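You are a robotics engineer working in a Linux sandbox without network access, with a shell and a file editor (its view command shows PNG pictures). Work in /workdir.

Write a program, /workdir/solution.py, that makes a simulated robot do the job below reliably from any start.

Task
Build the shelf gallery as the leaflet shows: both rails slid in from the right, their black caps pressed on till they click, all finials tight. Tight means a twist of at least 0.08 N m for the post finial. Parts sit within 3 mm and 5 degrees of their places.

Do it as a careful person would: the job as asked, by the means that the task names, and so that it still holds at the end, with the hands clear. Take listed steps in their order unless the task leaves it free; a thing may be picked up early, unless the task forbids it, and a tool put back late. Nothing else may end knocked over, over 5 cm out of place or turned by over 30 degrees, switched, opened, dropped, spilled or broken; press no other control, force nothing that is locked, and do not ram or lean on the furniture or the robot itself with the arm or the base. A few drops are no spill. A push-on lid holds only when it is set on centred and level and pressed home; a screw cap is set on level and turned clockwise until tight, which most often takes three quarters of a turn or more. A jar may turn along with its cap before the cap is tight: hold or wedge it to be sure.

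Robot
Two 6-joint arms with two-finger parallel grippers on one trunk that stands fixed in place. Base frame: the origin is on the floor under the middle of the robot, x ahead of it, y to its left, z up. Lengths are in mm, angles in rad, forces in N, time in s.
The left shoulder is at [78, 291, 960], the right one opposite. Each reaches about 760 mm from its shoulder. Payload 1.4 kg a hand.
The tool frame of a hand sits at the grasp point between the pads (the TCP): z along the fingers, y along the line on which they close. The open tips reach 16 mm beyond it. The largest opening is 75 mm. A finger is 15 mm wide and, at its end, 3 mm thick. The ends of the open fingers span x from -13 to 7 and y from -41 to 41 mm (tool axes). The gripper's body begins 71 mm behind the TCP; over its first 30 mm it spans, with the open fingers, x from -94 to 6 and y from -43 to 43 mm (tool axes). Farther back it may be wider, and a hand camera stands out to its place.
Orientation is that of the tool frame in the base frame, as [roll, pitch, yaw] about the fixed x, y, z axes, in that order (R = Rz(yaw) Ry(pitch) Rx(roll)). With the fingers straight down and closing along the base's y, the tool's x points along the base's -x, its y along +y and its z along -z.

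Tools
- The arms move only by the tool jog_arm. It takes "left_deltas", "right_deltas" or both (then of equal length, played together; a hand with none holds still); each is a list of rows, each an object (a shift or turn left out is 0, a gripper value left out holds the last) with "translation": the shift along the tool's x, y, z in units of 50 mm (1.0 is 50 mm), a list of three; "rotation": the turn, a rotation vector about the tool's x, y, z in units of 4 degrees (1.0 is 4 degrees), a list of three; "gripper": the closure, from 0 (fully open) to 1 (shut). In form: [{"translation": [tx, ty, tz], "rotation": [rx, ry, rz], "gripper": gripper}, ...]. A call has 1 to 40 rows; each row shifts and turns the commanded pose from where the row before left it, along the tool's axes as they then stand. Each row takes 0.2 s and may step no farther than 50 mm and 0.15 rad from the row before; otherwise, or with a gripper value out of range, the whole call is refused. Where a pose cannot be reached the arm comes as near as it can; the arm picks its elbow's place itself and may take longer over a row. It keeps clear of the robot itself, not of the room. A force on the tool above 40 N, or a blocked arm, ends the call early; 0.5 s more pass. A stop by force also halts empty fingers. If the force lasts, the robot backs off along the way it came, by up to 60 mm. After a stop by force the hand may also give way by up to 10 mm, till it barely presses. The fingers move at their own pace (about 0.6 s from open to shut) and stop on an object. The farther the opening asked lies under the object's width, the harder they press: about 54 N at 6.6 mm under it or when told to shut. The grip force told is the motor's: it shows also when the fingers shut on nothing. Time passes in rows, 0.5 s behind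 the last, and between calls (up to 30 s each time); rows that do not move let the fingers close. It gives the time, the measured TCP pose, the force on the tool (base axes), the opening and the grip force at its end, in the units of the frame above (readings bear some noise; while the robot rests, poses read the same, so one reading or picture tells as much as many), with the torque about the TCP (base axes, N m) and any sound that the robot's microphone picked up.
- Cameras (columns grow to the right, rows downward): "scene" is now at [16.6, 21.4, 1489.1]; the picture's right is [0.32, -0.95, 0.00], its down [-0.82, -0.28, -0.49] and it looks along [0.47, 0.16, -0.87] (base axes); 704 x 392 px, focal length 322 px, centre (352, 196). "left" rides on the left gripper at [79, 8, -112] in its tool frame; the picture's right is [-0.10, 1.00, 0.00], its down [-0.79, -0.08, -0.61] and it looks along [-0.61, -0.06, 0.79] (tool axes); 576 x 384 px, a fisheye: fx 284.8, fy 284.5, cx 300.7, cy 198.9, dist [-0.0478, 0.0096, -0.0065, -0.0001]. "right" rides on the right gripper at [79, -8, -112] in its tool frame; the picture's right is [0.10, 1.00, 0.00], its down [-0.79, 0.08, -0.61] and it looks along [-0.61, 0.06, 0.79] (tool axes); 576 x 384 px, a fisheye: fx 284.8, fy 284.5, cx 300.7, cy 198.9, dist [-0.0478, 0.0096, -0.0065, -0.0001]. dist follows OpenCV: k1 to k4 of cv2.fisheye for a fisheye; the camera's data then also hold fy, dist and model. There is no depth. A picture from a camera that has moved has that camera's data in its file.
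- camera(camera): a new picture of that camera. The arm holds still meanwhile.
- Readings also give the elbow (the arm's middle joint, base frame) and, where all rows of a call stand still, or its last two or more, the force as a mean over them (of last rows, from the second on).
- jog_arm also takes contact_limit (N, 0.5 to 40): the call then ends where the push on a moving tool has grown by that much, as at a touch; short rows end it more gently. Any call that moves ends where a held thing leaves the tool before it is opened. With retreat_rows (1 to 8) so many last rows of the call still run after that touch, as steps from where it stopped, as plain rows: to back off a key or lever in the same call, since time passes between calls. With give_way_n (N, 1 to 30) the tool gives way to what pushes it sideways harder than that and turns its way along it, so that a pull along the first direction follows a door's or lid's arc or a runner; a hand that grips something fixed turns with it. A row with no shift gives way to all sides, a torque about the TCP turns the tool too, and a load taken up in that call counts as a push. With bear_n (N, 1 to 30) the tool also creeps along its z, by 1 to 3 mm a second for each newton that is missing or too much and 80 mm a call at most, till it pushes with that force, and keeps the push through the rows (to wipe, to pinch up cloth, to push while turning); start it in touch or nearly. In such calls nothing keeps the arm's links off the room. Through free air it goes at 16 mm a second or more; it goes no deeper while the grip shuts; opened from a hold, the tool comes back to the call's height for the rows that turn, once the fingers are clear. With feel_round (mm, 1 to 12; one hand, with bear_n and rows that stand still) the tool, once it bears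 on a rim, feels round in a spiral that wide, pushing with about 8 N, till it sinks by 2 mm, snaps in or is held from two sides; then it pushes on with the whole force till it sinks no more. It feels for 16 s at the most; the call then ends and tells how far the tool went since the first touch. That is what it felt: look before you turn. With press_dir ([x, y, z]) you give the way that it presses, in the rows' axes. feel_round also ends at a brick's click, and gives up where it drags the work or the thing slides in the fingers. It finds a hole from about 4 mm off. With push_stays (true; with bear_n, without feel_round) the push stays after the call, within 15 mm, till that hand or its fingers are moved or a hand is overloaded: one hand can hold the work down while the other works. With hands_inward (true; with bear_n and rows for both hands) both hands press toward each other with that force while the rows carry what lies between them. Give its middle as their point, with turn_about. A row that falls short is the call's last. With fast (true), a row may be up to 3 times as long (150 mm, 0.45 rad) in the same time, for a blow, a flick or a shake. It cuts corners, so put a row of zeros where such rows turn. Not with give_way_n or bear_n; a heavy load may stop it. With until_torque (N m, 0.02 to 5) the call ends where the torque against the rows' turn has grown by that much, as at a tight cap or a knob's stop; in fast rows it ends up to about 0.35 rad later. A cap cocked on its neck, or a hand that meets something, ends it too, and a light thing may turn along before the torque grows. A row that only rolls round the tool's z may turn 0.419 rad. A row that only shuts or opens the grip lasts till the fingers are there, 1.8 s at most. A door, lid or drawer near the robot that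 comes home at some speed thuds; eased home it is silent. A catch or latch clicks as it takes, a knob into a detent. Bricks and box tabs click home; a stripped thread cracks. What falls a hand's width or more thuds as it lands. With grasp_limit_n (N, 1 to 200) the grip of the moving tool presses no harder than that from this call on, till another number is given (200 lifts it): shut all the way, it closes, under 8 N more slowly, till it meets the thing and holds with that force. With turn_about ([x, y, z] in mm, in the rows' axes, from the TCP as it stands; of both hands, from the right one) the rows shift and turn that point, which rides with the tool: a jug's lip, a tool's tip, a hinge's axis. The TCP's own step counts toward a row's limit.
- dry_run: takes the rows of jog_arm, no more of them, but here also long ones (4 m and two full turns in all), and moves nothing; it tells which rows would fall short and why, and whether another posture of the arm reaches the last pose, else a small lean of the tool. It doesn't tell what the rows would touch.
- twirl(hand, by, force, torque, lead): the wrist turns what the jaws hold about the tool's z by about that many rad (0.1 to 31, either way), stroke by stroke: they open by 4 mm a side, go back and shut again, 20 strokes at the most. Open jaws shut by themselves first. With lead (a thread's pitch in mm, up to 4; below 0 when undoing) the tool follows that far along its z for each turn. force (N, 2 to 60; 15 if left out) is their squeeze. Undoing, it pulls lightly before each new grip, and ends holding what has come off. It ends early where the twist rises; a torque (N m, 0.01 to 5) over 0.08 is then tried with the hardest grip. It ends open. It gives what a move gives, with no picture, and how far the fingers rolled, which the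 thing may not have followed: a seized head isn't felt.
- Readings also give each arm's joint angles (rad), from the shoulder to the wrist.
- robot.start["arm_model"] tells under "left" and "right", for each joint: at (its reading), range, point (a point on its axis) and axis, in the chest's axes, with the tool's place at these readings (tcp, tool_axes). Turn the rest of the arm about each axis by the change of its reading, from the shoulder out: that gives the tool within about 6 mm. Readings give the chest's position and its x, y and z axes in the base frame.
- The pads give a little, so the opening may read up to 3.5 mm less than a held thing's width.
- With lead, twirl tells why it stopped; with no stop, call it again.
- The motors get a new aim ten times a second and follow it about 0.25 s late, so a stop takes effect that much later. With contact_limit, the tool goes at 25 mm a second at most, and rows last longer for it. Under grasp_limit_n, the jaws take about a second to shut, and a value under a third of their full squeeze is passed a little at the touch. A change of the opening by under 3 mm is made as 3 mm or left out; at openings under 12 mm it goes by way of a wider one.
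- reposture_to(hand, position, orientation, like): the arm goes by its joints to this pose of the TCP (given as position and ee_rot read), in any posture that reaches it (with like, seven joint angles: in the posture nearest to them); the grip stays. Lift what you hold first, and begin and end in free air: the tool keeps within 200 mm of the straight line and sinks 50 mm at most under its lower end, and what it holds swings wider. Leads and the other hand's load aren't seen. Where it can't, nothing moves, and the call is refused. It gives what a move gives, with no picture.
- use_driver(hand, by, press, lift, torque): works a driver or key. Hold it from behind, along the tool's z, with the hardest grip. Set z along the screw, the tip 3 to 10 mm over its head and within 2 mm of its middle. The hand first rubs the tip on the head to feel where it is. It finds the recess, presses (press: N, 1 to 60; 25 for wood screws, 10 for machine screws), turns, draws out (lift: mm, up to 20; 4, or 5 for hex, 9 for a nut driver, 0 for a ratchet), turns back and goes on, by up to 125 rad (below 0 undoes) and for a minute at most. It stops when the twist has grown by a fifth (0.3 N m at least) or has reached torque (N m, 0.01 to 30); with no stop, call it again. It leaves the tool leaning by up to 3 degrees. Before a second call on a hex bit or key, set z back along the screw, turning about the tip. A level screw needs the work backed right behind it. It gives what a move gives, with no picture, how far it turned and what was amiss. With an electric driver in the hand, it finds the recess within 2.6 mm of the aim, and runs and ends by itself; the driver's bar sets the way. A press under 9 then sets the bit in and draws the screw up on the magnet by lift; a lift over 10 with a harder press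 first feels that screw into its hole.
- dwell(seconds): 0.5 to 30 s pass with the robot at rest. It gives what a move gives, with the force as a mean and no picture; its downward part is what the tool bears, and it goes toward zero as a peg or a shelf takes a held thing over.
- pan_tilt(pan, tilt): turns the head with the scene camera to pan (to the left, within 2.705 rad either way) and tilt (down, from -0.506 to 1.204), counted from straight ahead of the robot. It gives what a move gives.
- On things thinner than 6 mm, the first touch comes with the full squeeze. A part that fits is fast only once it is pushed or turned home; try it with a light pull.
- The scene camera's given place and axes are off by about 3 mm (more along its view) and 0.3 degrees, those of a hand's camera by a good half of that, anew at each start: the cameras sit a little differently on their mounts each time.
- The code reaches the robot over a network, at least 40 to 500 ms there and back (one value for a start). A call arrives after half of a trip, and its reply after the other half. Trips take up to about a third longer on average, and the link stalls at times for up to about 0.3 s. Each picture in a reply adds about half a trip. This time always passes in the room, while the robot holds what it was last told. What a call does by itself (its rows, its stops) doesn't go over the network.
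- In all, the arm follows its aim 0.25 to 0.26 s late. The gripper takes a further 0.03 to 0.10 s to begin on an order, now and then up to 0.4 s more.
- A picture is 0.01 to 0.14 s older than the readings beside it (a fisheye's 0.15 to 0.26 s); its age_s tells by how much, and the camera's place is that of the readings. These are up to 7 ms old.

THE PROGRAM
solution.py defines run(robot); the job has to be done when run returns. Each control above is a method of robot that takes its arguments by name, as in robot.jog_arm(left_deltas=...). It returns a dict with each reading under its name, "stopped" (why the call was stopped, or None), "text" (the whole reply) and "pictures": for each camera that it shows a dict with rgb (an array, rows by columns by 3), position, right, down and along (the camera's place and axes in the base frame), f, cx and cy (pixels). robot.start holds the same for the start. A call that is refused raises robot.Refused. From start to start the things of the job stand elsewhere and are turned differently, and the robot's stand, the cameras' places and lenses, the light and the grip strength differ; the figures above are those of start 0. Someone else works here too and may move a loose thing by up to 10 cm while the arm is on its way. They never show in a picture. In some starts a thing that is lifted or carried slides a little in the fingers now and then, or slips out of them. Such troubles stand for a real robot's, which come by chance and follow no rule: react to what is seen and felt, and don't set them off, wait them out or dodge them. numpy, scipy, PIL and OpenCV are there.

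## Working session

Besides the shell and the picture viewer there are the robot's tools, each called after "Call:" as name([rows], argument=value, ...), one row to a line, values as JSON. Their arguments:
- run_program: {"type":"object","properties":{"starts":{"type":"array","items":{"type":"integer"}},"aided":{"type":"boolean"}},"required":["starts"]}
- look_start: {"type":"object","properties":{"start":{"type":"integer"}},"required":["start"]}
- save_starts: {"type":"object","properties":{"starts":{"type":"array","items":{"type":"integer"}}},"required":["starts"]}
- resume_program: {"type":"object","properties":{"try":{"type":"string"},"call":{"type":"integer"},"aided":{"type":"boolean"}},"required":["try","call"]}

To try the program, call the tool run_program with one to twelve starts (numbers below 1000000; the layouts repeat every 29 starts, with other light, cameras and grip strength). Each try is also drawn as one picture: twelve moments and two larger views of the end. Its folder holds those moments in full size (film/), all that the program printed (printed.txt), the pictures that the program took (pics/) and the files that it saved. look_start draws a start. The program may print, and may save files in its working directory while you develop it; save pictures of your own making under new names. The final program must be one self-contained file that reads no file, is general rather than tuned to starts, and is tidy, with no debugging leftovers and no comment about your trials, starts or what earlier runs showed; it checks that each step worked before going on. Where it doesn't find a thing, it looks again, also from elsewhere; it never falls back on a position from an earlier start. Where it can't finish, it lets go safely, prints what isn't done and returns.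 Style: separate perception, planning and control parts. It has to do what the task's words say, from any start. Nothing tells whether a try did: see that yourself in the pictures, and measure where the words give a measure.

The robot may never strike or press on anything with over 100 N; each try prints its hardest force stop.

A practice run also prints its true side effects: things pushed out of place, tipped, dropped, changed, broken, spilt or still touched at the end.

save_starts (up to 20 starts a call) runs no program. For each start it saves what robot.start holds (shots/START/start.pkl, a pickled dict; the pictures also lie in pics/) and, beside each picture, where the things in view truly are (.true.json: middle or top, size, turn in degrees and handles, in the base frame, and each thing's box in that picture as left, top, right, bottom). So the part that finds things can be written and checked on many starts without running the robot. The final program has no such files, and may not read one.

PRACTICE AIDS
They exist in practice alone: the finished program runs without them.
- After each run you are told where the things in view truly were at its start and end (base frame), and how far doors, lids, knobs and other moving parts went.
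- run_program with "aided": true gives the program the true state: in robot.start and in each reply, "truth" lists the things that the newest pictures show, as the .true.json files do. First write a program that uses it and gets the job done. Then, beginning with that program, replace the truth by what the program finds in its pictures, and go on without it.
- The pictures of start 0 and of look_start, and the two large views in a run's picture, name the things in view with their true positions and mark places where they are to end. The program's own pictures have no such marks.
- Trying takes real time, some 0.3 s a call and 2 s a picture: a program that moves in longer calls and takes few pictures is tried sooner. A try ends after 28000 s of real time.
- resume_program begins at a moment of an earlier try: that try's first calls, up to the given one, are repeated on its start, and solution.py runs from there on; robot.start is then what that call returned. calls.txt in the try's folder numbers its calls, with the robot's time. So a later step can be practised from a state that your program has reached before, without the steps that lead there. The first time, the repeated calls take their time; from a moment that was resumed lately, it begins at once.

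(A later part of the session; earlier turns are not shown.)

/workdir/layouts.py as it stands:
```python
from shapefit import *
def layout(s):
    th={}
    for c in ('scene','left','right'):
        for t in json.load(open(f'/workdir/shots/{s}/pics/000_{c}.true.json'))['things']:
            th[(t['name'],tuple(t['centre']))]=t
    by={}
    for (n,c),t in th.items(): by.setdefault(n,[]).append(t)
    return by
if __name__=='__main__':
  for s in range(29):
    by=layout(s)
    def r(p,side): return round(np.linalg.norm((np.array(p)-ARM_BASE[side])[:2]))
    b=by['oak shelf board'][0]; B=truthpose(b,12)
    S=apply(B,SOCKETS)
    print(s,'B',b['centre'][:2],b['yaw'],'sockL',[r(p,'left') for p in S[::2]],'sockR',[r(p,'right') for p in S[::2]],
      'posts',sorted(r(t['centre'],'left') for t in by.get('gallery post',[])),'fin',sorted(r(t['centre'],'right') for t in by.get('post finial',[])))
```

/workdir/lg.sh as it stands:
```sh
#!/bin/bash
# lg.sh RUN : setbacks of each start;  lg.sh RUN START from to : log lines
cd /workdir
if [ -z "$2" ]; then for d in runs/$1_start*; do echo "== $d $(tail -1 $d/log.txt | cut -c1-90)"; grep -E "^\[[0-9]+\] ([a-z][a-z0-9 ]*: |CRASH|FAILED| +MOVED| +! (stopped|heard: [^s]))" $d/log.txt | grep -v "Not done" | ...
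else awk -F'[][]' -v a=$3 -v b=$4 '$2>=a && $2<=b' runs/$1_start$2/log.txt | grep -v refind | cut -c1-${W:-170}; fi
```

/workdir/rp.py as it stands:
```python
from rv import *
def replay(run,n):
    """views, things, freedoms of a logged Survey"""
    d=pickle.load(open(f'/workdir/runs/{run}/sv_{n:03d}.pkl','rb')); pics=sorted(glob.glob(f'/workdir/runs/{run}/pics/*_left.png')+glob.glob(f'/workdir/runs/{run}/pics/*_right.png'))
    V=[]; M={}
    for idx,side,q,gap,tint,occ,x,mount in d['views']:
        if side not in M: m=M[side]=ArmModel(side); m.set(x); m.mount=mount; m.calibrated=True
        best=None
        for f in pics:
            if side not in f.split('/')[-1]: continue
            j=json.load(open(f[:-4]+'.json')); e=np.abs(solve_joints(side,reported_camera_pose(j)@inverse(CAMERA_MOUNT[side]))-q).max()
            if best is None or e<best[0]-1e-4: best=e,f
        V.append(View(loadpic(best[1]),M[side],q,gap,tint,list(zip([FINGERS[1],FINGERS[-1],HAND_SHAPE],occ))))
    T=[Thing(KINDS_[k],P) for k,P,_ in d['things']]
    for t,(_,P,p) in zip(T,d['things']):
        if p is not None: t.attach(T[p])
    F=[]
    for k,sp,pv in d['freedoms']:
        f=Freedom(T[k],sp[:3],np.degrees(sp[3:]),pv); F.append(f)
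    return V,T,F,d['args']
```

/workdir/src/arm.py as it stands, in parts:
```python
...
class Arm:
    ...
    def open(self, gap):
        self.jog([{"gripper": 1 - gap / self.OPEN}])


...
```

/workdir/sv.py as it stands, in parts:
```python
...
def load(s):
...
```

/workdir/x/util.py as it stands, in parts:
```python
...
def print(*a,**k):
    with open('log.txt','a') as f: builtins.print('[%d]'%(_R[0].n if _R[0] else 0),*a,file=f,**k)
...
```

```bash
cd /workdir && W=200 ./lg.sh 051 115 670 850 | head -70; echo ......; W=200 ./lg.sh 051 115 1070 1130 | head -30
```

```text
[705] finial 1: the fingers are held off the finial
[705] SETBACK in <lambda> fit_finial screw
[784]     #73 sight_in_seat r board 0.77/1538 [ 0.9 -0.8  0.7  0.   0.2 -0.3] finial 0.77/104 [-0.3 -0.2  0.5  0.  -0.1  0. ] cams 0.2 2.2 0.7
[784]     #74 sight_in_seat r board 0.77/1538 [ 1.  -0.8  0.7  0.   0.2 -0.3] finial 0.77/104 [-0.4 -0.2 -7.4  0.  -0.1  0. ] cams 0.2 2.3 0.7
[784]     #75 sight_in_seat r board 0.77/1538 [ 1.  -0.8  0.7  0.   0.2 -0.3] finial 0.77/104 [-0.4 -0.2 -3.5  0.  -0.1  0. ] cams 0.2 2.3 0.7
[784] SURVEY {'board': 1, 'post holder': 1, 'rail rest': 1, 'cap rest': 1, 'rail': 2, 'post': 5, 'finial': 5, 'cap': 2} board [511.6 108.6] 91.7
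[784]    stroke right 128 lean 42
[788]     #76 gauge r board 0.78/286 [ 1.2  0.6 -0.2 -0.1  0.4 -0.2] cams
[792] finial 1: the fingers are held off the finial
[792] SETBACK in <lambda> fit_finial screw
......
[1096] finial 2: the fingers are held off the finial
[1096] SETBACK in <lambda> fit_finial screw
```

```bash
cd /workdir && W=220 ./lg.sh 051 84 495 570 | head -50; echo ....; W=220 ./lg.sh 051 84 680 960 | grep -v "#" | head -70
```

```text
[498]     #54 gauge r board 0.82/350 [-0.6 -0.1  1.9  0.3  0.5 -0.3] cams
[502]    hold 127.50000000000001 lean 68 [-1.   0.5  0.1  0.  -0.  -0.1] 7.4
[510]    slipped on [-8.   1.2 -5.7  0.6 -0.4  0. ] False backing [-1.9  0.3 -0.1  0.2 -0.3 -0.3]
[513]    pressed 6.0 9.0 [-3.9 -1.   0.5] [0.6 3.1 0.4] [-7.1 -0.2 -0.1] [8.6 0.9 1.4]
[514]    ! stopped in row 5 (right hand): the arm was blocked; the commanded pose is now the measured one
[522] cap of the lower rail: stopped in row 5 (right hand): the arm was blocked; the commanded pose is now the measured one
[522] SETBACK in <lambda> fit_cap squeeze
[540]     #55 sight_held l board 0.88/739 [1.3 0.4 1.8 0.1 0.5 0.1] cap 0.88/34 [ 0.1  0.  -0.5 -0.1 -0.9  0.2] cams 1.9 2.0
[540]     # held err [ 0.  -1.7  0.3]
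[544]     #56 gauge r board 0.81/351 [-0.3  0.1  1.3  0.3  0.4 -0.2] cams
[549]    hold 127.50000000000001 lean 68 [-0.1 -0.1  0.4 -0.   0.  -0.1] 7.4
[557]    slipped on [-10.8   2.1  -7.    0.6  -0.5  -0. ] False backing [-2.7 -0.5  0.5  0.1 -0.3 -0.2]
[560]    pressed 6.0 9.0 [-4.8 -0.5  0.4] [-0.1  4.4  0.6] [-7.1 -0.7  1.3] [7.4 0.8 1.5]
[561]    pressed 11.0 12.3 [-7.7 -0.3  1. ] [1.7 6.3 0.9] [-13.3  -0.    0.8] [12.2  0.6  2.1]
[562]    ! heard: snap
[562]    pressed 14.0 12.3 [-8.3 -0.8  1.5] [2.  6.3 0.9] [-15.9  -3.5   1.3] [14.5  0.4  1.9]
[563]    ! stopped in row 5 (right hand): the arm was blocked; the commanded pose is now the measured one
....
[690]    hold 43.94285540114965 lean 21 [ 0.8  0.1  0.5 -0.3  0.1 -0.1] 7.4
[694]    slipped on [-7.2  0.5 -2.4 -0.3  0.3 -0.1] True backing [-1.3 -0.7  0.5 -0.  -0.2 -0.1]
[695]    pressed 6.0 9.0 [-7.9 -0.6  0. ] [ 2.1  3.8 -0.9] [-7.8 -0.9 -1.1] [10.2  0.5 -0.2]
[696]    ! stopped in row 5 (right hand): the arm was blocked; the commanded pose is now the measured one
[704] cap of the upper rail: stopped in row 5 (right hand): the arm was blocked; the commanded pose is now the measured one
[704] SETBACK in <lambda> fit_cap squeeze
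[731]    hold 49.64152508037439 lean 69 [ 1.6  0.6  0.8 -0.1  0.3 -0. ] 7.4
[739]    slipped on [-11.5   1.2  -5.4   0.4  -0.6  -0.2] False backing [-1.8  0.1  1.3 -0.3 -0.4 -0.2]
[742]    pressed 6.0 9.0 [-4.5  0.5  0.4] [0.  3.9 0.2] [-7.7 -0.6  0.1] [7.1 1.4 0.1]
[743]    ! stopped in row 6 (right hand): the arm was blocked; the commanded pose is now the measured one
[751] cap of the upper rail: stopped in row 6 (right hand): the arm was blocked; the commanded pose is now the measured one
[751] SETBACK in <lambda> fit_cap squeeze
[768]   set down cap lying [ 412.5 -121.   737.6]
[839] SURVEY {'board': 1, 'post holder': 1, 'rail rest': 1, 'cap rest': 1, 'rail': 2, 'post': 5, 'finial': 5, 'cap': 2} board [523.3 183.6] -92.0
[839]   take cap lying [ 411.4 -121.4  738.2] left lean 10 (np.float64(15.2),)
[850]    grip [ 0.4 -0.5 -0.4  0.1  0.2 -0.1] gap 15.0
[870]    hold 43.94285540114966 lean 21 [ 0.6 -0.1  1.8  0.2 -0.  -0. ] 7.4
[878]    slipped on [-10.5   0.6   2.6  -0.4   0.4  -0. ] False backing [-2.8 -0.5  2.4  0.5 -0.4 -0. ]
[881]    pressed 6.0 9.0 [-7.  -1.8 -0.8] [ 0.7  3.6 -1.8] [-6.8  0.6 -0.4] [10.1  0.3 -0.1]
[882]    ! heard: snap
[882]    ! stopped in row 6 (right hand): the arm was blocked; the commanded pose is now the measured one
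[890] DONE cap of the upper rail t=1662 TRUE [-26.3   1.3   0.5] yaw -90 tilt 90 board [524.0, 184.0]
[890]   take finial lying [ 434.9 -191.5  739.9] right lean 12 (np.float64(20.4),)
[898]    grip [ 0.   1.2  0.  -0.1  0.  -0. ] gap 20.2
[918]    on top 0.5683892771653944
[927]    set on [-0.1  1.8  6.5] sunk 2.4
[930]    stroke right 168 lean 24
[936]   OFF right [ -0.1  -0.4  -0.2 -11.5   0.3  -0.1] goal [ 34.5  65.   26.1  83.3 -23.9 -89.3] [-3.9 -0.4 -1.7]
[942] finial 5: the fingers are held off the finial
[942] SETBACK in <lambda> fit_finial screw
```

```bash
cd /workdir && W=200 ./lg.sh 051 115 600 706 | grep -v "#" | head -50; echo ......; W=200 ./lg.sh 051 115 790 1100 | grep -v "#" | head -60; grep -c borne runs/0{44,47,51}_*/log.txt | tr '\n' ' '; sed -n 695,706p runs/051_start115/calls.txt | cut -c1-200
```

```text
[639]    turned 2.84 False [2.8 0.8 2.8] [3.2 0.  2.6] [ 2.9 -0.7  0.7] 20.2 [-0.08, -0.01, 0.08]
[705] finial 1: the fingers are held off the finial
[705] SETBACK in <lambda> fit_finial screw
......
[792] finial 1: the fingers are held off the finial
[792] SETBACK in <lambda> fit_finial screw
[871] SURVEY {'board': 1, 'post holder': 1, 'rail rest': 1, 'cap rest': 1, 'rail': 2, 'post': 5, 'finial': 5, 'cap': 2} board [510.7 107.9] 91.6
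[871]    stroke right 136 lean 48
[880]    turned 0.38 False [-0.1 -0.4  0.1] [ 1.1 -0.7  1.2] [ 2.3 -0.9 -1.1] 20.2 [0.01, 0.02, 0.16]
[891]    turned 0.40 True [-0.1  0.2 -0. ] [ 0.1 -0.7 -0.9] [-0.7 -0.9  1.1] 19.9 [0.03, 0.03, 0.0]
[902]    turned 0.42 True [3.1 0.9 2.4] [-0.  -0.6 -0.1] [-0.1 -0.7  0.6] 19.9 [0.06, 0.0, -0.02]
[909]   inspect finial 1 -0.2 TRUE [ 0.3 -0.5 -0. ] yaw -83 tilt 0 board [511.0, 108.0]
[909] DONE finial 1 t=1846 TRUE [ 0.3 -0.5 -0. ] yaw -83 tilt 0 board [511.0, 108.0]
[909]   take finial lying [ 340.1 -289.2  740.7] right lean 36 (np.float64(20.4),)
[917]    grip [ 0.3  0.8  0.  -0.   0.1 -0.1] gap 20.2
[937]    on top 1.4577693548575752
[948]    set on [0.3 1.1 6.3] sunk 2.0
[951]    stroke left 128 lean 48
[964]    turned 0.36 False [3.9 2.9 1.9] [ 2.6 -2.   1.8] [ 9.2 -2.   5.8] 20.4 [-0.1, -0.05, 0.05]
[973]    turned 0.71 False [ 3.2 -0.1  1.4] [-0.4 -2.2 -1.4] [-0.2  1.2  0.3] 20.4 [0.06, 0.09, 0.05]
[1015]    turned 2.49 False [1.5 2.1 2.1] [ 0.5 -0.4  0.3] [ 3.2 -1.   4.5] 20.2 [0.04, 0.06, 0.01]
[1033]    turned 3.20 False [-3.6 -1.1 -2.3] [-3.2 -2.  -1.7] [-0.5 -2.   3. ] 19.9 [0.09, 0.14, -0.01]
[1060]    turned 4.27 False [4.7 1.3 3.3] [ 0.1 -3.7  0.2] [-1.5 -0.6  2.4] 19.9 [0.0, 0.08, 0.0]
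[1096] finial 2: the fingers are held off the finial
[1096] SETBACK in <lambda> fit_finial screw
runs/044_start67/log.txt:0 runs/044_start72/log.txt:0 runs/044_start73/log.txt:0 runs/044_start79/log.txt:0 runs/044_start80/log.txt:3 runs/044_start82/log.txt:0 runs/044_start83/log.txt:4 runs/047_start101/log.txt:0 runs/047_start112/log.txt:5 runs/047_start60/log.txt:0 runs/047_start65/log.txt:0 runs/047_start68/log.txt:0 runs/047_start84/log.txt:0 runs/047_start86/log.txt:0 runs/051_start115/log.txt:0 runs/051_start62/log.txt:0 runs/051_start64/log.txt:2 runs/051_start66/log.txt:0 runs/051_start68/log.txt:0 runs/051_start74/log.txt:0 runs/051_start84/log.txt:0 695 1525.4 s jog_arm
696 1526.6 s jog_arm
697 1528.1 s jog_arm
698 1534.1 s jog_arm
699 1535.2 s jog_arm
700 1536.4 s jog_arm
701 1542.4 s jog_arm
702 1543.5 s jog_arm
703 1544.9 s jog_arm
704 1546.1 s jog_arm
705 1547.2 s jog_arm
706 1548.4 s jog_arm
```

```bash
cd /workdir && cat src/scene.py
```

```text
# ----------------------------------------------------------------------------
# Perception: the things on the table, and refining their poses from views
# ----------------------------------------------------------------------------
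SURE, LIKELY = 0.62, 0.45


class Stance:
    """A way in which a part rests. Cut at `level` over the ground it shows a length by width footprint;
    `poses` are those that the part may have with that footprint on the origin and along x."""

    def __init__(self, name, level, footprint, poses, on_table=False):
        self.name, self.level, self.footprint, self.poses, self.on_table = name, level, footprint, poses, on_table


def upright(*turns):
    return [pose(rot_z(math.radians(a))) for a in turns]


def lying(middle, height, droop, turns=(0, 180), spins=(0,)):
    """Poses on the side, with the point `middle` of the axis at `height` and the far end `droop` degrees down."""
    axes = [rot_z(math.radians(a)) @ rot_y(math.radians(90 + droop)) @ rot_z(math.radians(b))
            for a in turns for b in spins]
    return [pose(R, UP * height - R[:, 2] * middle) for R in axes]


class Kind:
    """`top` is the height of the face on which parts may rest, for kinds that have one."""

    def __init__(self, name, shape, count, stances, top=None):
        self.name, self.shape, self.count, self.stances, self.top = name, shape, count, stances, top


BOARD = Kind("board", BOARD_SHAPE, 1, [Stance("flat", 22, (400, 140), upright(0, 180), True)], BOARD_TOP)
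HOLDER = Kind("post holder", HOLDER_SHAPE, 1, [Stance("flat", 22, (130, 110), upright(0, 90), True)], 24.0)
RAIL_REST = Kind("rail rest", RAIL_REST_SHAPE, 1, [Stance("flat", 8, (220, 90), upright(0), True)], 6.0)
CAP_REST = Kind("cap rest", CAP_REST_SHAPE, 1, [Stance("flat", 8, (90, 40), upright(0), True)], 8.4)
RAIL = Kind("rail", RAIL_SHAPE, 2, [Stance("racked", 20, (360, 8), lying(RAIL_LENGTH / 2, 20, 0), True),
                                    Stance("lying", 6, (360, 8), lying(RAIL_LENGTH / 2, 6, 0.6))])
POST = Kind("post", POST_SHAPE, 5, [Stance("upright", 60, (20, 20), upright(0, 30, 60, 90, 120, 150)),
                                    Stance("lying", 12, (88, 20), lying(46, 10.6, 2.9, spins=(0, 90)))])
FINIAL = Kind("finial", FINIAL_SHAPE, 5, [Stance("lying", 10, (32, 20), lying(16, 10, 5.5, range(0, 360, 45))),
                                          Stance("upright", 12, (22, 22), upright(0))])
CAP = Kind("cap", CAP_SHAPE, 2, [Stance("lying", 8, (24, 15), lying(12, 7.6, 0, range(0, 360, 45))),
                                 Stance("upright", 12, (16, 16), upright(0))])
HEAD = Kind("rail's head", HEAD_SHAPE, 2, [])
END_FOR_END = pose(rot_x(math.pi), UP * RAIL_LENGTH)


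class Thing:
    """A part or fixture. It rests in a stance, or rides with its `parent`: the board, or an arm.
    `seat` is the place on the board in which it sits, or into which it is going."""

    def __init__(self, kind, T, stance=None):
        self.kind, self.shape, self.stance = kind, kind.shape, stance
        self.parent, self.local, self.seat = None, T, None

    @property
    def pose(self):
        return self.local if self.parent is None else self.parent.pose @ self.local

    @pose.setter
    def pose(self, T):
        self.local = T if self.parent is None else inverse(self.parent.pose) @ T

    @property
    def middle(self):
        return apply(self.pose, self.shape.middle)

    def attach(self, parent):
        T = self.pose
        self.parent = parent
        self.pose = T


class Freedom:
    """How far a thing may be from its believed pose: spreads of shift (mm) and turn (degrees) in a pivot frame."""

    def __init__(self, thing, shift, turn, pivot=None):
        self.thing, self.spread = thing, np.concatenate([shift, np.radians(turn)])
        self.pivot = pose(p=thing.middle) if pivot is None else pivot


class Survey:
    """The poses of some things that fit a few views best. `commit` takes them over."""

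    CAMERA_SPREAD = vec(0.7, 0.7, 0.7, 0.003, 0.003, 0.003)

    def __init__(self, views, freedoms, things, reaches=(8, 4, 2.5), spacing=4.0):
        self.views, self.freedoms = views, freedoms
        self.believed = {thing: thing.pose for thing in list(things) + [f.thing for f in freedoms]}
        self.slots = {f.thing: k for k, f in enumerate(freedoms)}
        self.moving = [t for t in self.believed if t in self.slots or t.parent in self.slots]
        self.pairs = [(k, thing) for k, view in enumerate(views) for thing in self.moving if view.may_show(thing)]
        sightings = [Sighting(views[k].picture, thing.shape, lambda x, k=k, t=thing: self._seen(k, t, x),
                              lambda x, k=k, t=thing: self._others(k, t, x)) for k, thing in self.pairs]
        cameras = [self.CAMERA_SPREAD * (1 if view.model is views[0].model else 3) for view in views[1:]]
        prior = np.concatenate([f.spread for f in freedoms] + cameras)
        self.fit = Fit(sightings, prior, reaches=reaches, spacing=spacing)

    def pose_of(self, thing, x=None):
        x = self.fit.x if x is None else x
        T = self.believed[thing]
        for mover in (thing, thing.parent):
            if mover in self.slots:
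                k = self.slots[mover]
                pivot = self.freedoms[k].pivot
                T = pivot @ twist(x[6 * k:6 * k + 6]) @ inverse(pivot) @ T
        return T

    def _from_base(self, k, x):
        at = 6 * (len(self.freedoms) + k - 1)
        return self.views[k].from_base if k == 0 else twist(x[at:at + 6]) @ self.views[k].from_base

    def _seen(self, k, thing, x):
        return self._from_base(k, x) @ self.pose_of(thing, x)

    def _others(self, k, thing, x):
        from_base = self._from_base(k, x)
        bodies = [(t.shape, self.pose_of(t, x)) for t in self.believed if t is not thing] + self.views[k].occluders
        return [(shape, from_base @ T) for shape, T in bodies]

    def support(self, thing):
        """The share that the pictures bear out of the visible edges of a thing and of what is fixed to it,
        and how many samples these make."""
        rows = [(s, e) for (_, t), s, e in zip(self.pairs, self.fit.support, self.fit.extent)
                if t is thing or t.parent is thing and t not in self.slots]
        support, extent = np.sum(rows, axis=0) if rows else (0.0, 0.0)
        return support / max(extent, 1e-6), extent

    def filling(self, thing):
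        """The share of the thing's visible area that has its material's colour."""
        total, count = 0.0, 1e-6
        for k, view in enumerate(self.views):
            if (k, thing) in self.pairs:
                v, u = np.nonzero(silhouette(view.lens, [(thing.shape, self._seen(k, thing, self.fit.x))]))
                every = slice(None, None, len(u) // 400 + 1)
                uv = np.column_stack([u, v])[every][view.picture.blocked[v, u][every] == 0]
                bodies = [(thing.shape, self._seen(k, thing, self.fit.x))] + self._others(k, thing, self.fit.x)
                uv = uv[first_hit(bodies, view.lens.rays(uv))[1] == 0]
                total += view.picture.looks_like(thing.shape.material)[uv[:, 1], uv[:, 0]].sum()
                count += len(uv)
        return total / count

    def merit(self, thing):
        return self.support(thing)[0] * min(self.filling(thing) / 0.6, 1.0)

    def confirms(self, thing, share=0.5, extent=12):
        found, length = self.support(thing)
        return found > share and length > extent

    def commit(self):
        poses = {thing: self.pose_of(thing) for thing in self.moving}
        for thing in sorted(poses, key=lambda t: t.parent is not None):
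            thing.pose = poses[thing]


def search(views, things, part, starts, freedoms):
    """The survey that shows a part best, begun from one pose after the other till there is no doubt.

    `freedoms()` gives the freedoms for the part as it then lies."""
    def survey_from(T):
        part.pose = T
        survey = Survey(views, freedoms(), things, (12, 6, 3.5, 2.5))
        share, extent = survey.support(part)
        return (share - 0.35) * extent, survey

    was = part.pose
    merit, best = survey_from(was)
    for T in starts:
        if best.confirms(part, SURE):
            break
        rival, survey = survey_from(T)
        if rival > max(1.2 * merit, 3):
            merit, best = survey_from(survey.pose_of(part))
    part.pose = was
    return best


class Seat:
    """A part's place in the board's frame. The part comes out of it along `way`."""

    def __init__(self, name, kind, T):
        self.name, self.kind, self.pose = name, kind, T
        self.way = T[:3, 2] * (-1 if kind is RAIL else 1)

    def at(self, out, spin=0.0):
        return shifted(self.pose, out * self.way) @ pose(rot_z(spin))

    def out(self, local):
        return (local - self.pose)[:3, 3] @ self.way


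POST_SEATS = [Seat("post %d" % (k + 1), POST, pose(p=socket - UP * TENON)) for k, socket in enumerate(SOCKETS)]
FINIAL_SEATS = [Seat("finial %d" % (k + 1), FINIAL, seat.at(POST_TOP)) for k, seat in enumerate(POST_SEATS)]
RAIL_SEATS = [Seat(name + " rail", RAIL, pose(rot_y(-math.pi / 2), SOCKETS[-1] + vec(POST_WIDTH / 2 + RAIL_HEAD, 0, z - TENON)))
              for name, z in zip(("lower", "upper"), POST_HOLES)]
CAP_SEATS = [Seat("cap of the " + seat.name, CAP, seat.at(CAP_DEPTH - RAIL_LENGTH)) for seat in RAIL_SEATS]


def board_about(board, point):
    return Freedom(board, (3, 3, 2), (0.25, 0.25, 0.4), pose(p=point))


def sight_in_seat(views, things, part, outs):
    """How far a part stands out of its seat, searched for from each of `outs`; None if it isn't there."""
    board, seat, found = part.parent, part.seat, [(0.5 if part.kind is RAIL else LIKELY, None)]
    for out in outs:
        probe = Thing(HEAD if part.kind is RAIL else part.kind, seat.at(out))
        probe.parent = board
        chosen, play = best_views(views, probe, 4), 0.8 + out / 80
        if chosen:
            freedoms = [board_about(board, probe.middle), Freedom(probe, (play, play, 4), (0.7, 0.7, 2.5), probe.pose)]
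            survey = Survey(chosen, freedoms, [t for t in things if t is not part], (10, 6, 3.5, 2.5))
            if survey.support(probe)[1] > 6 and survey.confirms(board):
                found.append((survey.merit(probe), seat.out(inverse(survey.pose_of(board)) @ survey.pose_of(probe))))
    return max(found, key=lambda entry: entry[0])[1]


def locate_in_seat(views, things, part):
    """Like `sight_in_seat`, from near where the part is believed to be; a rail is then sought all along its way."""
    out, step = part.seat.out(part.local), 8 if part.kind is RAIL else 4
    found = sight_in_seat(views, things, part, {max(round(out + step * k), 0) for k in range(-2, 3)})
    if found is None and part.kind is RAIL:
        found = sight_in_seat(views, things, part, range(0, 270, step))
    return found


# ----------------------------------------------------------------------------
# Perception: finding things in overhead maps made from several views
# ----------------------------------------------------------------------------
def vote(views, material, points, explained=()):
    """From -1 to 1 for each of the points (m, n, 3): whether the views show the material there.

    What is seen of the bodies in `explained` doesn't count."""
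    total, weight = 0.0, 0.02
    for view in views:
        clear = 1 - np.maximum(view.picture.blocked, view.mask_of(explained, view.from_base, 2))
        clear[[0, -1]], clear[:, [0, -1]] = 0, 0
        seen = apply(view.from_base, points)
        uv = view.lens.project(seen)
        w = read_along(clear, uv) * (seen[..., 2] > 0) * (300 / np.linalg.norm(seen, axis=-1).clip(200)) ** 2
        total = total + w * (2 * read_along(view.picture.looks_like(material), uv) - 1)
        weight = weight + w
    return (total / weight).astype(np.float32)


def solidity(views, thing):
    """The vote for the least convincing third of a part's axis, or for a fixture's middle."""
    points = BEADS[thing.kind][:, :3] if thing.kind in BEADS else [thing.shape.middle]
    votes = np.sort(vote(views, thing.shape.material, apply(thing.pose, points)[None])[0])
    return votes[:math.ceil(len(votes) / 3)].mean()


class Overhead:
    """A grid over the table on which the views vote for materials."""

    def __init__(self, views, low, high, cell):
        self.views, self.cell = views, cell
        self.xy = np.stack(np.meshgrid(*[np.arange(a, b, cell) for a, b in zip(low, high)], indexing="ij"), -1)

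    def votes(self, material, z, explained=()):
        return vote(self.views, material, np.dstack([self.xy, np.broadcast_to(z, self.xy.shape[:2])]), explained)

    def places(self, votes, length, width, most):
        """The best few (score, x, y, turn) for a footprint with the material inside and not around it."""
        rim = max(8.0, 0.12 * width)
        half = int((math.hypot(length, width) / 2 + rim) / self.cell) + 2
        x, y = np.indices((2 * half + 1,) * 2) * self.cell - half * self.cell
        best, best_turn = np.full(votes.shape, -1.0), np.zeros(votes.shape)
        count = 1 if length == width else int(np.clip(math.pi * length / min(width, 40), 8, 120))
        for turn in np.arange(count) * math.pi / count:
            u, v = x * math.cos(turn) + y * math.sin(turn), y * math.cos(turn) - x * math.sin(turn)
            out = np.maximum(np.abs(u) - length / 2, np.abs(v) - width / 2)
            inside, around = ramp(out, 0, -self.cell), (out > 2) & (out < rim + 2)
            kernel = (0.6 * inside / inside.sum() - 0.4 * around / around.sum()).astype(np.float32)
            score = cv2.filter2D(votes, -1, kernel, borderType=cv2.BORDER_CONSTANT)
            best_turn[score > best], best = turn, np.maximum(best, score)
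        found = []
        while len(found) < most and best.max() > 0.2:
            at = np.unravel_index(best.argmax(), best.shape)
            found.append((best[at], *self.xy[at], best_turn[at]))
            local = (self.xy - self.xy[at]) @ rot_z(best_turn[at])[:2, :2]
            best[(np.abs(local) < vec(length, width) * 0.7 + 4).all(-1)] = -1
        return found


def ground_height(things, xy):
    """Height of what lies under the points: the table, or the top of a fixture."""
    z = np.full(np.shape(xy)[:-1], TABLE_Z)
    for thing in things:
        if thing.kind.top is not None:
            local = (xy - thing.pose[:2, 3]) @ thing.pose[:2, :2]
            z[(np.abs(local) < thing.shape.corners.max(0)[:2]).all(-1)] = TABLE_Z + thing.kind.top
    return z


def best_views(views, thing, count):
    """The views that show most of a thing, each from a different direction."""
    corners = apply(thing.pose, thing.shape.corners[::max(len(thing.shape.corners) // 16, 1)])
    worth = np.array([view.shows(corners).mean() / np.linalg.norm(view.camera[:3, 3] - thing.middle) for view in views])
    sights = np.array([unit(view.camera[:3, 3] - thing.middle) for view in views])
    chosen = []
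    while len(chosen) < count and worth.max() > 0:
        k = worth.argmax()
        chosen.append(views[k])
        worth = worth * (1 - 0.5 * ramp(sights @ sights[k], 0.8, 1.0))
        worth[k] = 0
    return chosen


def try_place(views, things, kind, stance, place, slack):
    """The best-fitting thing of a kind at a place on the table, as a list of at most one (merit, thing)."""
    _, x, y, turn = place
    z = TABLE_Z if stance.on_table else float(ground_height(things, vec(x, y)))
    swing = min(20.0, 600 * slack / stance.footprint[0])
    tilt = 0.3 if kind.top else 1.5
    best = None
    for local in stance.poses:
        thing = Thing(kind, pose(rot_z(turn), vec(x, y, z)) @ local, stance)
        chosen = best_views(views, thing, 4)
        if chosen:
            freedom = Freedom(thing, (5 * slack, 5 * slack, 1.5 * slack), (tilt * slack, tilt * slack, swing))
            survey = Survey(chosen, [freedom], things, (10 * slack, 6, 3.5, 2.5), 5.0)
            share, extent = survey.support(thing)
            if extent > 12 and (best is None or share > best[0]):
                best = share, thing, survey
    if best is None:
        return []
    share, thing, survey = best
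    survey.commit()
    merit = survey.merit(thing)
    if kind is RAIL:
        thing.pose = max((thing.pose, thing.pose @ END_FOR_END), key=lambda T: head_evidence(views, things, T))
        merit = (merit + solidity(views, thing)) / 2
    return [(merit, thing)]


def head_evidence(views, things, T):
    """Above zero where the views show a rail's head at T, below where they show that there is none."""
    head = Thing(HEAD, T)
    chosen = best_views(views, head, 4)
    if not chosen:
        return 0.0
    survey = Survey(chosen, [Freedom(head, (1, 1, 3), (1, 1, 1), T)], things)
    return (survey.merit(head) - 0.3) * survey.support(head)[1]


def find(views, things, kind, wanted, area, slack=1.0):
    """Up to `wanted` things of a kind that the views show in an area (two corners), besides the known `things`."""
    overhead = Overhead(views, *area, 2.0 if kind.top is None else 4.0)
    material, tried = kind.shape.material, []
    ground = ground_height(things, overhead.xy)

    def best(least):
        chosen = []
        for merit, thing in sorted(tried, key=lambda entry: -entry[0]):
            if merit > least and not any(overlap(thing, other) for other in list(things) + chosen):
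                chosen.append(thing)
        return chosen[:wanted]

    for stance in kind.stances:
        explained = [(t.shape, t.pose) for t in list(things) + best(SURE) if t.shape.material == material]
        votes = overhead.votes(material, stance.level + (TABLE_Z if stance.on_table else ground), explained)
        for place in overhead.places(votes, *stance.footprint, wanted - len(best(SURE)) + 3):
            tried += try_place(views, list(things) + best(SURE), kind, stance, place, slack)
            if len(best(SURE)) == wanted:
                return best(SURE)
    return best(LIKELY)


def board_guesses(views):
    """Rough poses of the board, either way round, from views of arms that aren't calibrated yet."""
    overhead = Overhead(views, (150, -500), (950, 700), 4.0)
    places = overhead.places(overhead.votes("board", TABLE_Z + BOARD_TOP), *BOARD.stances[0].footprint, 1)
    return [pose(rot_z(turn), vec(x, y, TABLE_Z)) @ local for _, x, y, turn in places for local in BOARD.stances[0].poses]


def refind_board(views, things, board):
    """Follows the board, with what is fitted to it, to where the views show it. Returns whether they do."""
    was, found = board.pose, []
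    moved = [T for T in board_guesses(views) if T[:3, 0] @ was[:3, 0] > 0]
    for board.pose in [was] + moved:
        survey = Survey(best_views(views, board, 6), [Freedom(board, (10, 10, 1), (0.1, 0.1, 3))], things, (20, 10, 5, 2.5), 6.0)
        found.append((survey.support(board)[0], survey.pose_of(board)))
    share, T = max(found, key=lambda entry: entry[0])
    board.pose = pose(rot_z(math.atan2(T[1, 0], T[0, 0])), vec(T[0, 3], T[1, 3], TABLE_Z)) if share > LIKELY else was
    return share > LIKELY


def table_area(views):
    """Two corners of the table top: the largest patch of its colour."""
    overhead = Overhead(views, (100, -800), (1100, 1000), 8.0)
    votes = cv2.blur(overhead.votes("table", TABLE_Z), (3, 3))
    _, labels, stats, _ = cv2.connectedComponentsWithStats((votes > -0.2).astype(np.uint8) & (votes != 0))
    xy = overhead.xy[labels == 1 + stats[1:, cv2.CC_STAT_AREA].argmax()]
    return np.percentile(xy, 0.5, axis=0) - 15, np.percentile(xy, 99.5, axis=0) + 15


def overlap(a, b):
    """Whether two things claim the same room."""
    return min(b.shape.distance(apply(inverse(b.pose), a.middle)), a.shape.distance(apply(inverse(a.pose), b.middle))) < 3.0


class Clutter:
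    """Height map of what stands on the table besides the kit. The leaflet leans away from the robot."""

    CELL, SLOPE, HIGHEST = 6.0, 1.4, 270.0

    def __init__(self, views, things, area):
        self.low = area[0] + 45
        overhead = Overhead(views, self.low, area[1] - 45, self.CELL)
        foreign = overhead.votes("table", TABLE_Z, [(t.shape, t.pose) for t in things]) < -0.6
        foreign = cv2.morphologyEx(foreign.astype(np.uint8), cv2.MORPH_OPEN, np.ones((9, 9), np.uint8))
        foreign[-1] = 1
        behind = np.maximum.accumulate(cv2.dilate(foreign, np.ones((5, 5), np.uint8)), axis=0)
        self.heights = TABLE_Z + np.minimum(np.cumsum(behind, axis=0) * self.CELL * self.SLOPE, self.HIGHEST)

    def height(self, xy):
        cell = np.clip(((xy - self.low) / self.CELL).round().astype(int), 0, np.array(self.heights.shape) - 1)
        return self.heights[cell[..., 0], cell[..., 1]]
```

```bash
cd /workdir && W=200 ./lg.sh 051 64 0 60 | head -20;  W=200 ./lg.sh 051 64 390 530 | head -60
```

```text
[36]     #1 head_evidence r rail's head 0.81/46 [ 0.5  0.2  0.8  0.1  0.1 -0. ] cams 0.2 0.3 0.2
[36]     #2 head_evidence l rail's head 0.30/46 [ 0.5 -1.2  3.9  0.1 -0.   0. ] cams 0.4 0.5 0.2
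[36]     #3 head_evidence l rail's head 0.88/24 [-0.2 -0.1  0.7 -0.  -0.  -0. ] cams 0.2 0.0 0.9
[36]     #4 head_evidence l rail's head 0.26/33 [ 0.2 -0.8 -0.1  0.1 -0.1 -0. ] cams 0.6 0.4 0.0
[36] SURVEY {'board': 1, 'post holder': 1, 'rail rest': 1, 'cap rest': 1, 'rail': 2, 'post': 5, 'finial': 5, 'cap': 2} board [404.6  86.3] -80.5
[36]   take finial lying [ 643.7 -149.3  739.2] right lean 46 (34.0, 26.0)
[40]     #5 sight_lying r finial 0.71/43 [-0.9  0.8 -0.2 -0.1 -0.1 -0.1] cams
[45]    grip [-0.9 -0.8  0.6  0.2 -0.   0.2] gap 32.8
[56]   set down finial lying [ 500.3 -231.5  739.9]
[393]    grip [ 0.9 -0.2  0.1 -0.   0.1 -0.2] gap 14.6
[406]     #50 sight_held l board 0.81/376 [-0.1  0.4  0.5  0.1  0.5  0.1] cap 0.59/30 [ 1.5 -0.1  0.8  0.4 -4.2 -0.2] cams 1.6
[406]    MOVED cap 9.3 [-1.9 -5.2 -4.6  9.3 -7.2  1.2]
[406]     # held err [ 4.  -3.9 -5.1]
[410]     #51 gauge r board 0.77/330 [ 2.9 -1.1  0.4 -0.   0.3 -0.2] cams
[413]    hold 46.43510311292694 lean 52 [-0.5  0.6 -0.7 -0.3 -0.  -0. ] 7.0
[421]    slipped on [ 5.9 -0.1 -2.8  0.2  0.3 -0.1] True backing [-1.3  1.7 -0.5 -0.4 -0.2 -0.3]
[422]    pressed 6.0 9.0 [-7.8 -0.2 -1.1] [ 2.5 -0.7 -1.2] [-9.6  0.8  1.4] [10.1 -1.5  1.7]
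[423]    pressed 11.0 12.0 [-8.3  0.1 -1.3] [ 4.8 -0.6 -1.7] [-14.4   1.2   2.5] [12.8 -1.   2.2]
[424]    pressed 14.0 12.0 [-8.7  0.5 -1.2] [ 5.1 -0.7 -1.7] [-15.2  -0.2   0.5] [14.2 -0.1  1.8]
[425]    pressed 17.0 12.0 [-5.2  1.2 -1.4] [ 8.7 -0.8 -1.5] [-17.1   1.1   1.3] [13.9  0.2  2.4]
[426]    pressed 20.0 12.0 [ 1.4  0.6 -1.6] [15.7 -0.9 -1.1] [-16.2   0.6  -1.5] [14.9 -1.2  2.8]
[427]    pressed 20.1 12.0 [ 1.4  0.6 -1.6] [15.8 -1.  -1.1] [-18.   -0.5  -0.6] [15.8 -0.2  3.5]
[428]    borne 23 [11.7  1.  -1.8] [23.  -0.7 -1.3] [-21.5   1.9   0.7] [16.7 -0.9  2.8]
[439] cap of the lower rail: the cap did not snap on
[439] SETBACK in <lambda> fit_cap squeeze
[452]     #52 sight_held l board 0.84/366 [-1.4  0.   0.6  0.1  0.5  0.1] cap 0.62/27 [-0.1  0.1 -0.3  0.7  0.4  0.3] cams 1.5
[452]    MOVED cap 8.1 [ 1.4  2.2  7.4 -4.4  1.3 -0.7]
[452]     # held err [-5.6 -1.4 -2.4]
[456]     #53 gauge r board 0.78/330 [ 2.5 -0.7  0.3  0.1  0.3 -0.1] cams
[460]    hold 46.43510311292695 lean 52 [-0.   0.9  0.4 -0.2  0.   0.3] 7.0
[468]    slipped on [ 8.5  6.5 -6.2 -0.9  1.3  0.7] False backing [-5.7  1.8  0.7 -0.2 -1.2 -0.2]
[471]    pressed 6.0 9.0 [6.1 7.8 8.2] [-3.4 -0.2 -0.8] [-5.2  0.4  1.8] [ 8.6 -1.3  2.8]
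[472]    pressed 11.0 12.0 [5.5 8.5 8.4] [-1.7  0.3 -1. ] [-8.8  1.   1. ] [12.  -1.   3.7]
[473]    pressed 14.0 12.0 [5.7 8.3 8.3] [-1.7  0.3 -1. ] [-11.2  -0.7   1.7] [12.1 -1.2  2.9]
[474]    pressed 17.0 12.0 [4.8 8.6 8.4] [-1.7  0.3 -0.9] [-14.1  -0.    0.7] [12.1 -1.1  1.7]
[475]    pressed 20.0 12.0 [5.1 9.3 8.5] [-1.6  0.3 -0.9] [-17.4   0.5   0.7] [12.5 -1.6  2.1]
[476]    pressed 20.9 12.0 [5.  9.4 8.7] [-1.6  0.3 -0.9] [-21.2   1.9  -1. ] [13.1 -1.7  2.5]
[477]    borne 23 [8.5 9.2 8.6] [-0.5  0.2 -0.9] [-23.2   0.1   3.2] [12.9 -1.   2.4]
[488] cap of the lower rail: the cap did not snap on
[488] SETBACK in <lambda> fit_cap squeeze
[503]   set down cap lying [320.  -28.1 737.6]
```

```bash
cd /workdir && W=200 ./lg.sh 051 64 375 393; ls runs/051_start64 | grep -E "my_04[7-9]|my_050"; python - <<'E'
import pickle
for s in (64,):
    import json,glob
    t=json.load(open(glob.glob(f'shots/{s%29}/pics/*scene*.true.json')[0]))
    for x in t:
        if 'cap' in x['name']: print(x)
E
```

```text
[385]     #46 sight_in_seat r board 0.77/445 [ 1.2  0.6  1.  -0.2  0.2  0.1] rail's head 0.85/10 [ 0.3  0.6  0.6 -0.   0.  -0. ] cams
[385]     #47 sight_in_seat r board 0.76/452 [ 1.2  0.6  1.  -0.2  0.2  0.1] rail's head 0.00/19 [0. 0. 0. 0. 0. 0.] cams
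[385]     #48 sight_in_seat r board 0.76/448 [ 1.2  0.6  1.  -0.2  0.2  0.1] rail's head 0.03/21 [ 0.   0.  -2.9  0.   0.   0. ] cams
[385]   inspect lower rail -0.6 TRUE [-0.1  0.4 -0.2] yaw -90 tilt 90 board [415.0, 82.0]
[385] DONE lower rail t=726 TRUE [-0.1  0.4 -0.2] yaw -90 tilt 90 board [415.0, 82.0]
[385]   take cap upright [193.9 404.5 750.4] left lean 42 (np.float64(15.2),)
[389]     #49 sight_lying l cap 0.42/21 [-1.4 -2.3  0.3  0.   0.   0.3] cams
[393]    grip [ 0.9 -0.2  0.1 -0.   0.1 -0.2] gap 14.6
my_047_sight_in_seat_rails_head.jpg
my_048_sight_in_seat_rails_head.jpg
my_049_sight_lying_cap.jpg
my_050_sight_held_cap.jpgTraceback (most recent call last):
  File "<stdin>", line 6, in <module>
TypeError: string indices must be integers, not 'str'
```

View /workdir/runs/051_start64/my_049_sight_lying_cap.jpg

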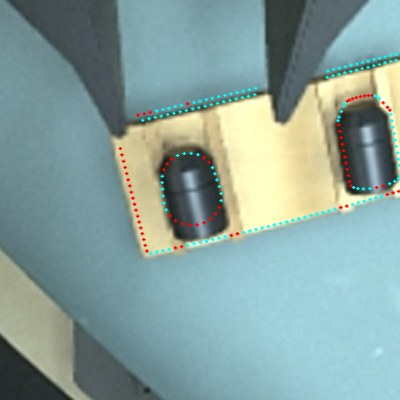

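```bash
cd /workdir && cat t_s86.py | head -40; cat rs.py; cat sv.py | head -40
```

```text
from rs import *
np.set_printoptions(precision=1,suppress=True,linewidth=200)
def st(run,ck):
    b=state(run,ck); b.shunned=[]
    for a in b.arms.values(): a.held=None
    b.room=lambda *a,**k: Bench.room(b,*a,**k); b.room_when_built=lambda a: Handler.room_when_built(b,a)
    return b
if __name__=='__main__':
    b=st('047_start86','ck_1021.pkl')
    seat=FINIAL_SEATS[1]; post=[t for t in b.things if t.seat is POST_SEATS[1]]
    rooms={s:b.room(a,post,alone=True) for s,a in b.arms.items()}
    side,stroke=plan_stroke(rooms,b.board.pose@seat.pose); a=b.arms[side]
    tools=b.board.pose@seat.pose@stroke
    P(side,a.model.x)
    for T in tools:
        q=a.model.joints(T); A=forward(side,q); P(T[:3,3],np.degrees(q),np.degrees(solve_joints(side,A)-q).round(1),'%.2f'%joint_margin(q), 'clear %.0f'%rooms[side].hand_clearance(T[None],36)[0])
    for s,a in b.arms.items(): P(s,a.aim[:3,3])
from rp import *
import builtins,re; P=builtins.print
def tour_views(run,b,last,count=17):
    """views of the tour that ended at call `last`"""
    pics=sorted((int(f.split('/')[-1].split('_')[0]),f) for f in glob.glob(f'/workdir/runs/{run}/pics/*.png'))
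    first=[int(l.split()[0]) for l in open(f'/workdir/runs/{run}/calls.txt') if l.strip().endswith('camera') and int(l.split()[0])<=last][-count:]
    V=[]; off=pics[3][0]-3 if pics[3][0]<10 else 0
    cams=[int(l.split()[0]) for l in open(f'/workdir/runs/{run}/calls.txt') if l.strip().endswith('camera')]
    for c,(n,f) in zip(cams,pics[3:]):
        if c in first:
            sd='left' if 'left' in f.split('/')[-1] else 'right'; raw=loadpic(f)
            V.append(View(raw,b.arms[sd].model,solve_joints(sd,reported_camera_pose(raw)@inverse(CAMERA_MOUNT[sd])),75,b.arms[sd].table_tint))
    return V
from layouts import *
STARTS=[0,3,7,13,16,17,20,22,23,25,26,28]
def rawviews(s,run='009'):
    L=pickle.load(open(f'/workdir/runs/{run}_start{s}/survey.pkl','rb'))
    M={k:ArmModel(k) for k in ('left','right')}; V=[]; tint={}
    for e in L:
        sd=e['side']; q=solve_joints(sd,reported_camera_pose(e['raw'])@inverse(CAMERA_MOUNT[sd]))
        V.append(View(e['raw'],M[sd],q,e['gap'],tint.get(sd)))
        if V[-1].picture.table_share>0.15: tint[sd]=V[-1].picture.tint
    return M,V,L
def load(s):
    M,V,L=rawviews(s); by=layout(s); B=truthpose(by['oak shelf board'][0],12)
    for k in M: fit_mount(M[k],[v for v in V if v.model.side==k][:4]); M[k].calibrated=True
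    for v in V: v.update()
    S=[(v,sight_board(v,B)) for v in V]
    G=[(v,f) for v,f in S if f.share>0.6 and f.extent[0]>60]
    B2,mis=calibrate(B,G)
    for v in V: v.update()
    return M,V,B2,B2@inverse(B),by,(S,mis)
if __name__=='__main__':
    ims=[]
    for s in STARTS:
        M,V,B,E,by,(S,mis)=load(s)
        print(s,' '.join(f'{f.share:.2f}/{f.extent[0]:.0f}' for v,f in S),'mis',mis.max().round(1),np.median(mis).round(1))
        X,Y=np.meshgrid(np.arange(1000,100,-3.),np.arange(900,-750,-3.),indexing='ij'); P=np.stack([X,Y,X*0+730],-1)
        acc=np.zeros(X.shape+(3,)); W=np.zeros(X.shape)
        for v in V:
            c=apply(v.from_base,P); uv=v.lens.project(c); ok=(read_along(v.picture.blocked,uv)<.01)&(uv>0).all(-1)&(uv<vec(575,383)).all(-1)&(c[...,2]>0)
            w=ok*(200/np.linalg.norm(c,axis=-1))**8; acc+=w[...,None]*read_along(v.picture.rgb,uv); W+=w
        ims.append(np.clip(acc/np.maximum(W,1e-12)[...,None]*1.2,0,255).astype('u1'))
    tile(ims,3,'v/a.png')
```

```bash
cd /workdir && cat rp.py; cat ed.py; cp -r src src_bak6
```

```text
from rv import *
def replay(run,n):
    """views, things, freedoms of a logged Survey"""
    d=pickle.load(open(f'/workdir/runs/{run}/sv_{n:03d}.pkl','rb')); pics=sorted(glob.glob(f'/workdir/runs/{run}/pics/*_left.png')+glob.glob(f'/workdir/runs/{run}/pics/*_right.png'))
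    V=[]; M={}
    for idx,side,q,gap,tint,occ,x,mount in d['views']:
        if side not in M: m=M[side]=ArmModel(side); m.set(x); m.mount=mount; m.calibrated=True
        best=None
        for f in pics:
            if side not in f.split('/')[-1]: continue
            j=json.load(open(f[:-4]+'.json')); e=np.abs(solve_joints(side,reported_camera_pose(j)@inverse(CAMERA_MOUNT[side]))-q).max()
            if best is None or e<best[0]-1e-4: best=e,f
        V.append(View(loadpic(best[1]),M[side],q,gap,tint,list(zip([FINGERS[1],FINGERS[-1],HAND_SHAPE],occ))))
    T=[Thing(KINDS_[k],P) for k,P,_ in d['things']]
    for t,(_,P,p) in zip(T,d['things']):
        if p is not None: t.attach(T[p])
    F=[]
    for k,sp,pv in d['freedoms']:
        f=Freedom(T[k],sp[:3],np.degrees(sp[3:]),pv); F.append(f)
    return V,T,F,d['args']
def sub(f,a,b):
    f=f if '/' in f else 'src/'+f+'.py'
    s=open(f).read(); assert s.count(a)==1,(f,a,s.count(a)); open(f,'w').write(s.replace(a,b))
```

```bash
cd /workdir && for d in runs/0{44,47,51}_start*; do awk -v d=${d##*/} '/heard: snap/{s=1;next} s==1{print d, substr($0,1,120); s=0}' $d/log.txt; done
```

```text
044_start67 [375]    pressed 14.0 10.9 [-6.1 -1.7  0.1] [ 8.7 -2.7  0.6] [-13.7  -0.6  -0.1] [12.8  1.4  1.5]
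044_start67 [541]    pressed 14.0 11.1 [-5.8 -3.1 -0.5] [ 8.4 -2.4 -0.1] [-14.7   0.8   1.5] [13.4  0.3  2.5]
044_start73 [436]    pressed 14.0 10.6 [-5.1  3.9  1.5] [ 8.   1.7 -1.4] [-15.9   0.9  -0.1] [14.3 -0.5  0.9]
044_start73 [577]    pressed 14.0 11.0 [-8.7  2.7  1.7] [ 6.8  3.1 -4.6] [-15.3  -1.   -0.3] [12.8  0.8  2.5]
044_start79 [343]    pressed 17.0 10.3 [-1.5  1.2  0.2] [10.6  0.5 -2.1] [-16.4  -1.9   0.9] [12.4 -0.2  1.8]
044_start79 [490]    pressed 14.0 10.9 [-7.8  0.4 -0.7] [ 8.8  1.1 -1.5] [-15.2  -1.    1. ] [12.8  2.3  1.2]
044_start80 [402]    borne 14 [-6.1 -3.9  2. ] [ 7.4 -1.5 -2.4] [-14.   -0.5   0.6] [11.9 -0.2  1.4]
044_start80 [582]    borne 17 [-4.1 -4.5  3.1] [ 8.3 -2.7 -0.7] [-16.    0.3   1.2] [13.3 -0.1  1.7]
044_start82 [462]    pressed 14.0 12.1 [-7.5  1.2  0.6] [ 5.6  1.6 -3.2] [-15.   0.   0.] [14.6  0.4  1.7]
044_start82 [611]    pressed 14.0 14.0 [-9.9  0.9  0.9] [ 1.9  0.6 -0.5] [-16.2  -1.2   0.7] [15.8  0.9  0.3]
044_start83 [486]    borne 14 [-11.3  -3.5  -0.1] [ 8.  -0.2 -1.2] [-14.2   1.6   1.2] [13.4  0.2  1.3]
044_start83 [666]    borne 14 [-14.7  -3.9   0.3] [ 4.3 -0.7 -0.9] [-14.4   2.2   1.2] [14.2  0.6  0.1]
047_start101 [368]    pressed 17.0 13.2 [-2.   3.1  1.4] [ 5.4 -0.  -2.2] [-16.6   1.2  -1.1] [14.5  0.5  0.7]
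047_start101 [510]    pressed 14.0 14.6 [-6.4  1.5 -0.7] [ 4.8  2.3 -0.3] [-14.7  -0.4  -1.2] [16.5  1.5  2.6]
047_start112 [489]    borne 17 [-6.5 -6.7 -0.7] [ 8.5 -0.5 -0.7] [-17.2   7.1   3. ] [13.4  0.4  1.8]
047_start112 [659]    borne 14 [-13.2  -7.3   0. ] [ 6.3  0.3 -2.7] [-14.9   4.5   1.9] [13.3 -0.5  0. ]
047_start60 [432]    pressed 14.0 11.1 [-3.2  1.7  0.3] [ 6.   1.1 -1.8] [-14.6  -0.1  -0.3] [13.1  0.5  2.1]
047_start60 [569]    pressed 14.0 12.5 [-7.2  2.  -0.9] [ 4.9  1.7 -1.2] [-15.2   0.2   0.4] [15.5 -0.2 -0.1]
047_start65 [336]    pressed 14.0 11.9 [-4.7  1.2 -0.3] [ 4.2  0.7 -1.2] [-14.9  -0.5  -1.4] [13.9 -0.7  1.7]
047_start65 [469]    pressed 11.0 13.7 [-6.6 -0.1 -0.1] [ 3.1  2.5 -0.1] [-12.4  -0.9  -1.5] [14.4  1.6  2.1]
047_start86 [445]    pressed 14.0 12.0 [-8.6 -3.9 -0.7] [ 7.5 -1.7  0.3] [-16.1  -1.7  -0.7] [13.8  1.2  2.5]
047_start86 [606]    pressed 14.0 12.5 [-8.7 -3.8 -0.2] [ 8.9 -1.1 -1.6] [-14.3  -0.6  -1.5] [14.7 -0.9  0.1]
051_start115 [355]    pressed 14.0 12.1 [-8.4 -3.3 -0.1] [ 7.9 -1.5  0.2] [-15.   -0.    0.5] [13.7  0.3  2.1]
051_start115 [517]    pressed 14.0 12.6 [-8.8 -3.4 -0. ] [ 8.3 -1.7  0.1] [-15.9   0.5  -1.2] [15.1  0.8  0. ]
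051_start62 [434]    pressed 14.0 11.1 [-3.6  1.3  0.1] [8.4 2.4 0.3] [-14.7  -0.2   0. ] [12.9 -0.5  2.7]
051_start62 [590]    pressed 14.0 11.6 [-3.9  2.3 -0.4] [ 7.7  1.7 -0.5] [-14.5   0.2   0.8] [13.2 -0.4  1.1]
051_start64 [619]    pressed 17.0 12.0 [-1.9 -0.1 -0.6] [ 6.  -0.3 -2.3] [-13.9   0.5  -0.6] [14.4  0.7 -0.4]
051_start64 [767]    pressed 14.0 14.3 [-4.8 -0.1 -1.1] [ 2.8  1.3 -1.7] [-14.8  -0.2   1.1] [16.5 -0.   2.1]
051_start66 [435]    pressed 14.0 11.1 [-7.5  1.3  0.5] [ 8.   3.3 -2.7] [-15.6  -1.3   1.7] [13.1 -0.   1.6]
051_start66 [577]    pressed 14.0 12.7 [-8.3  1.9  0.9] [4.3 2.7 0.6] [-16.6  -1.5   0.7] [14.   1.9  2.1]
051_start68 [444]    pressed 11.0 11.6 [-3.   1.9  0.3] [ 6.3 -0.6 -1.8] [-16.7   0.4   3.2] [12.7  1.1 -0.2]
051_start68 [673]    pressed 11.0 14.0 [-6.8 -2.1  0. ] [0.6 1.7 0.2] [-14.   -0.3   3.2] [16.4 -0.4  1.1]
051_start74 [329]    pressed 14.0 11.9 [-5.4  2.9 -0.1] [ 7.   1.5 -1. ] [-13.8   0.5   0.4] [11.9 -0.7  1.2]
051_start74 [470]    pressed 11.0 14.0 [-10.8   2.7   0.3] [2.  3.1 1.9] [-14.3  -1.2  -0.2] [16.5 -2.1  2.6]
051_start84 [562]    pressed 14.0 12.3 [-8.3 -0.8  1.5] [2.  6.3 0.9] [-15.9  -3.5   1.3] [14.5  0.4  1.9]
051_start84 [882]    ! stopped in row 6 (right hand): the arm was blocked; the commanded pose is now the measured one
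```

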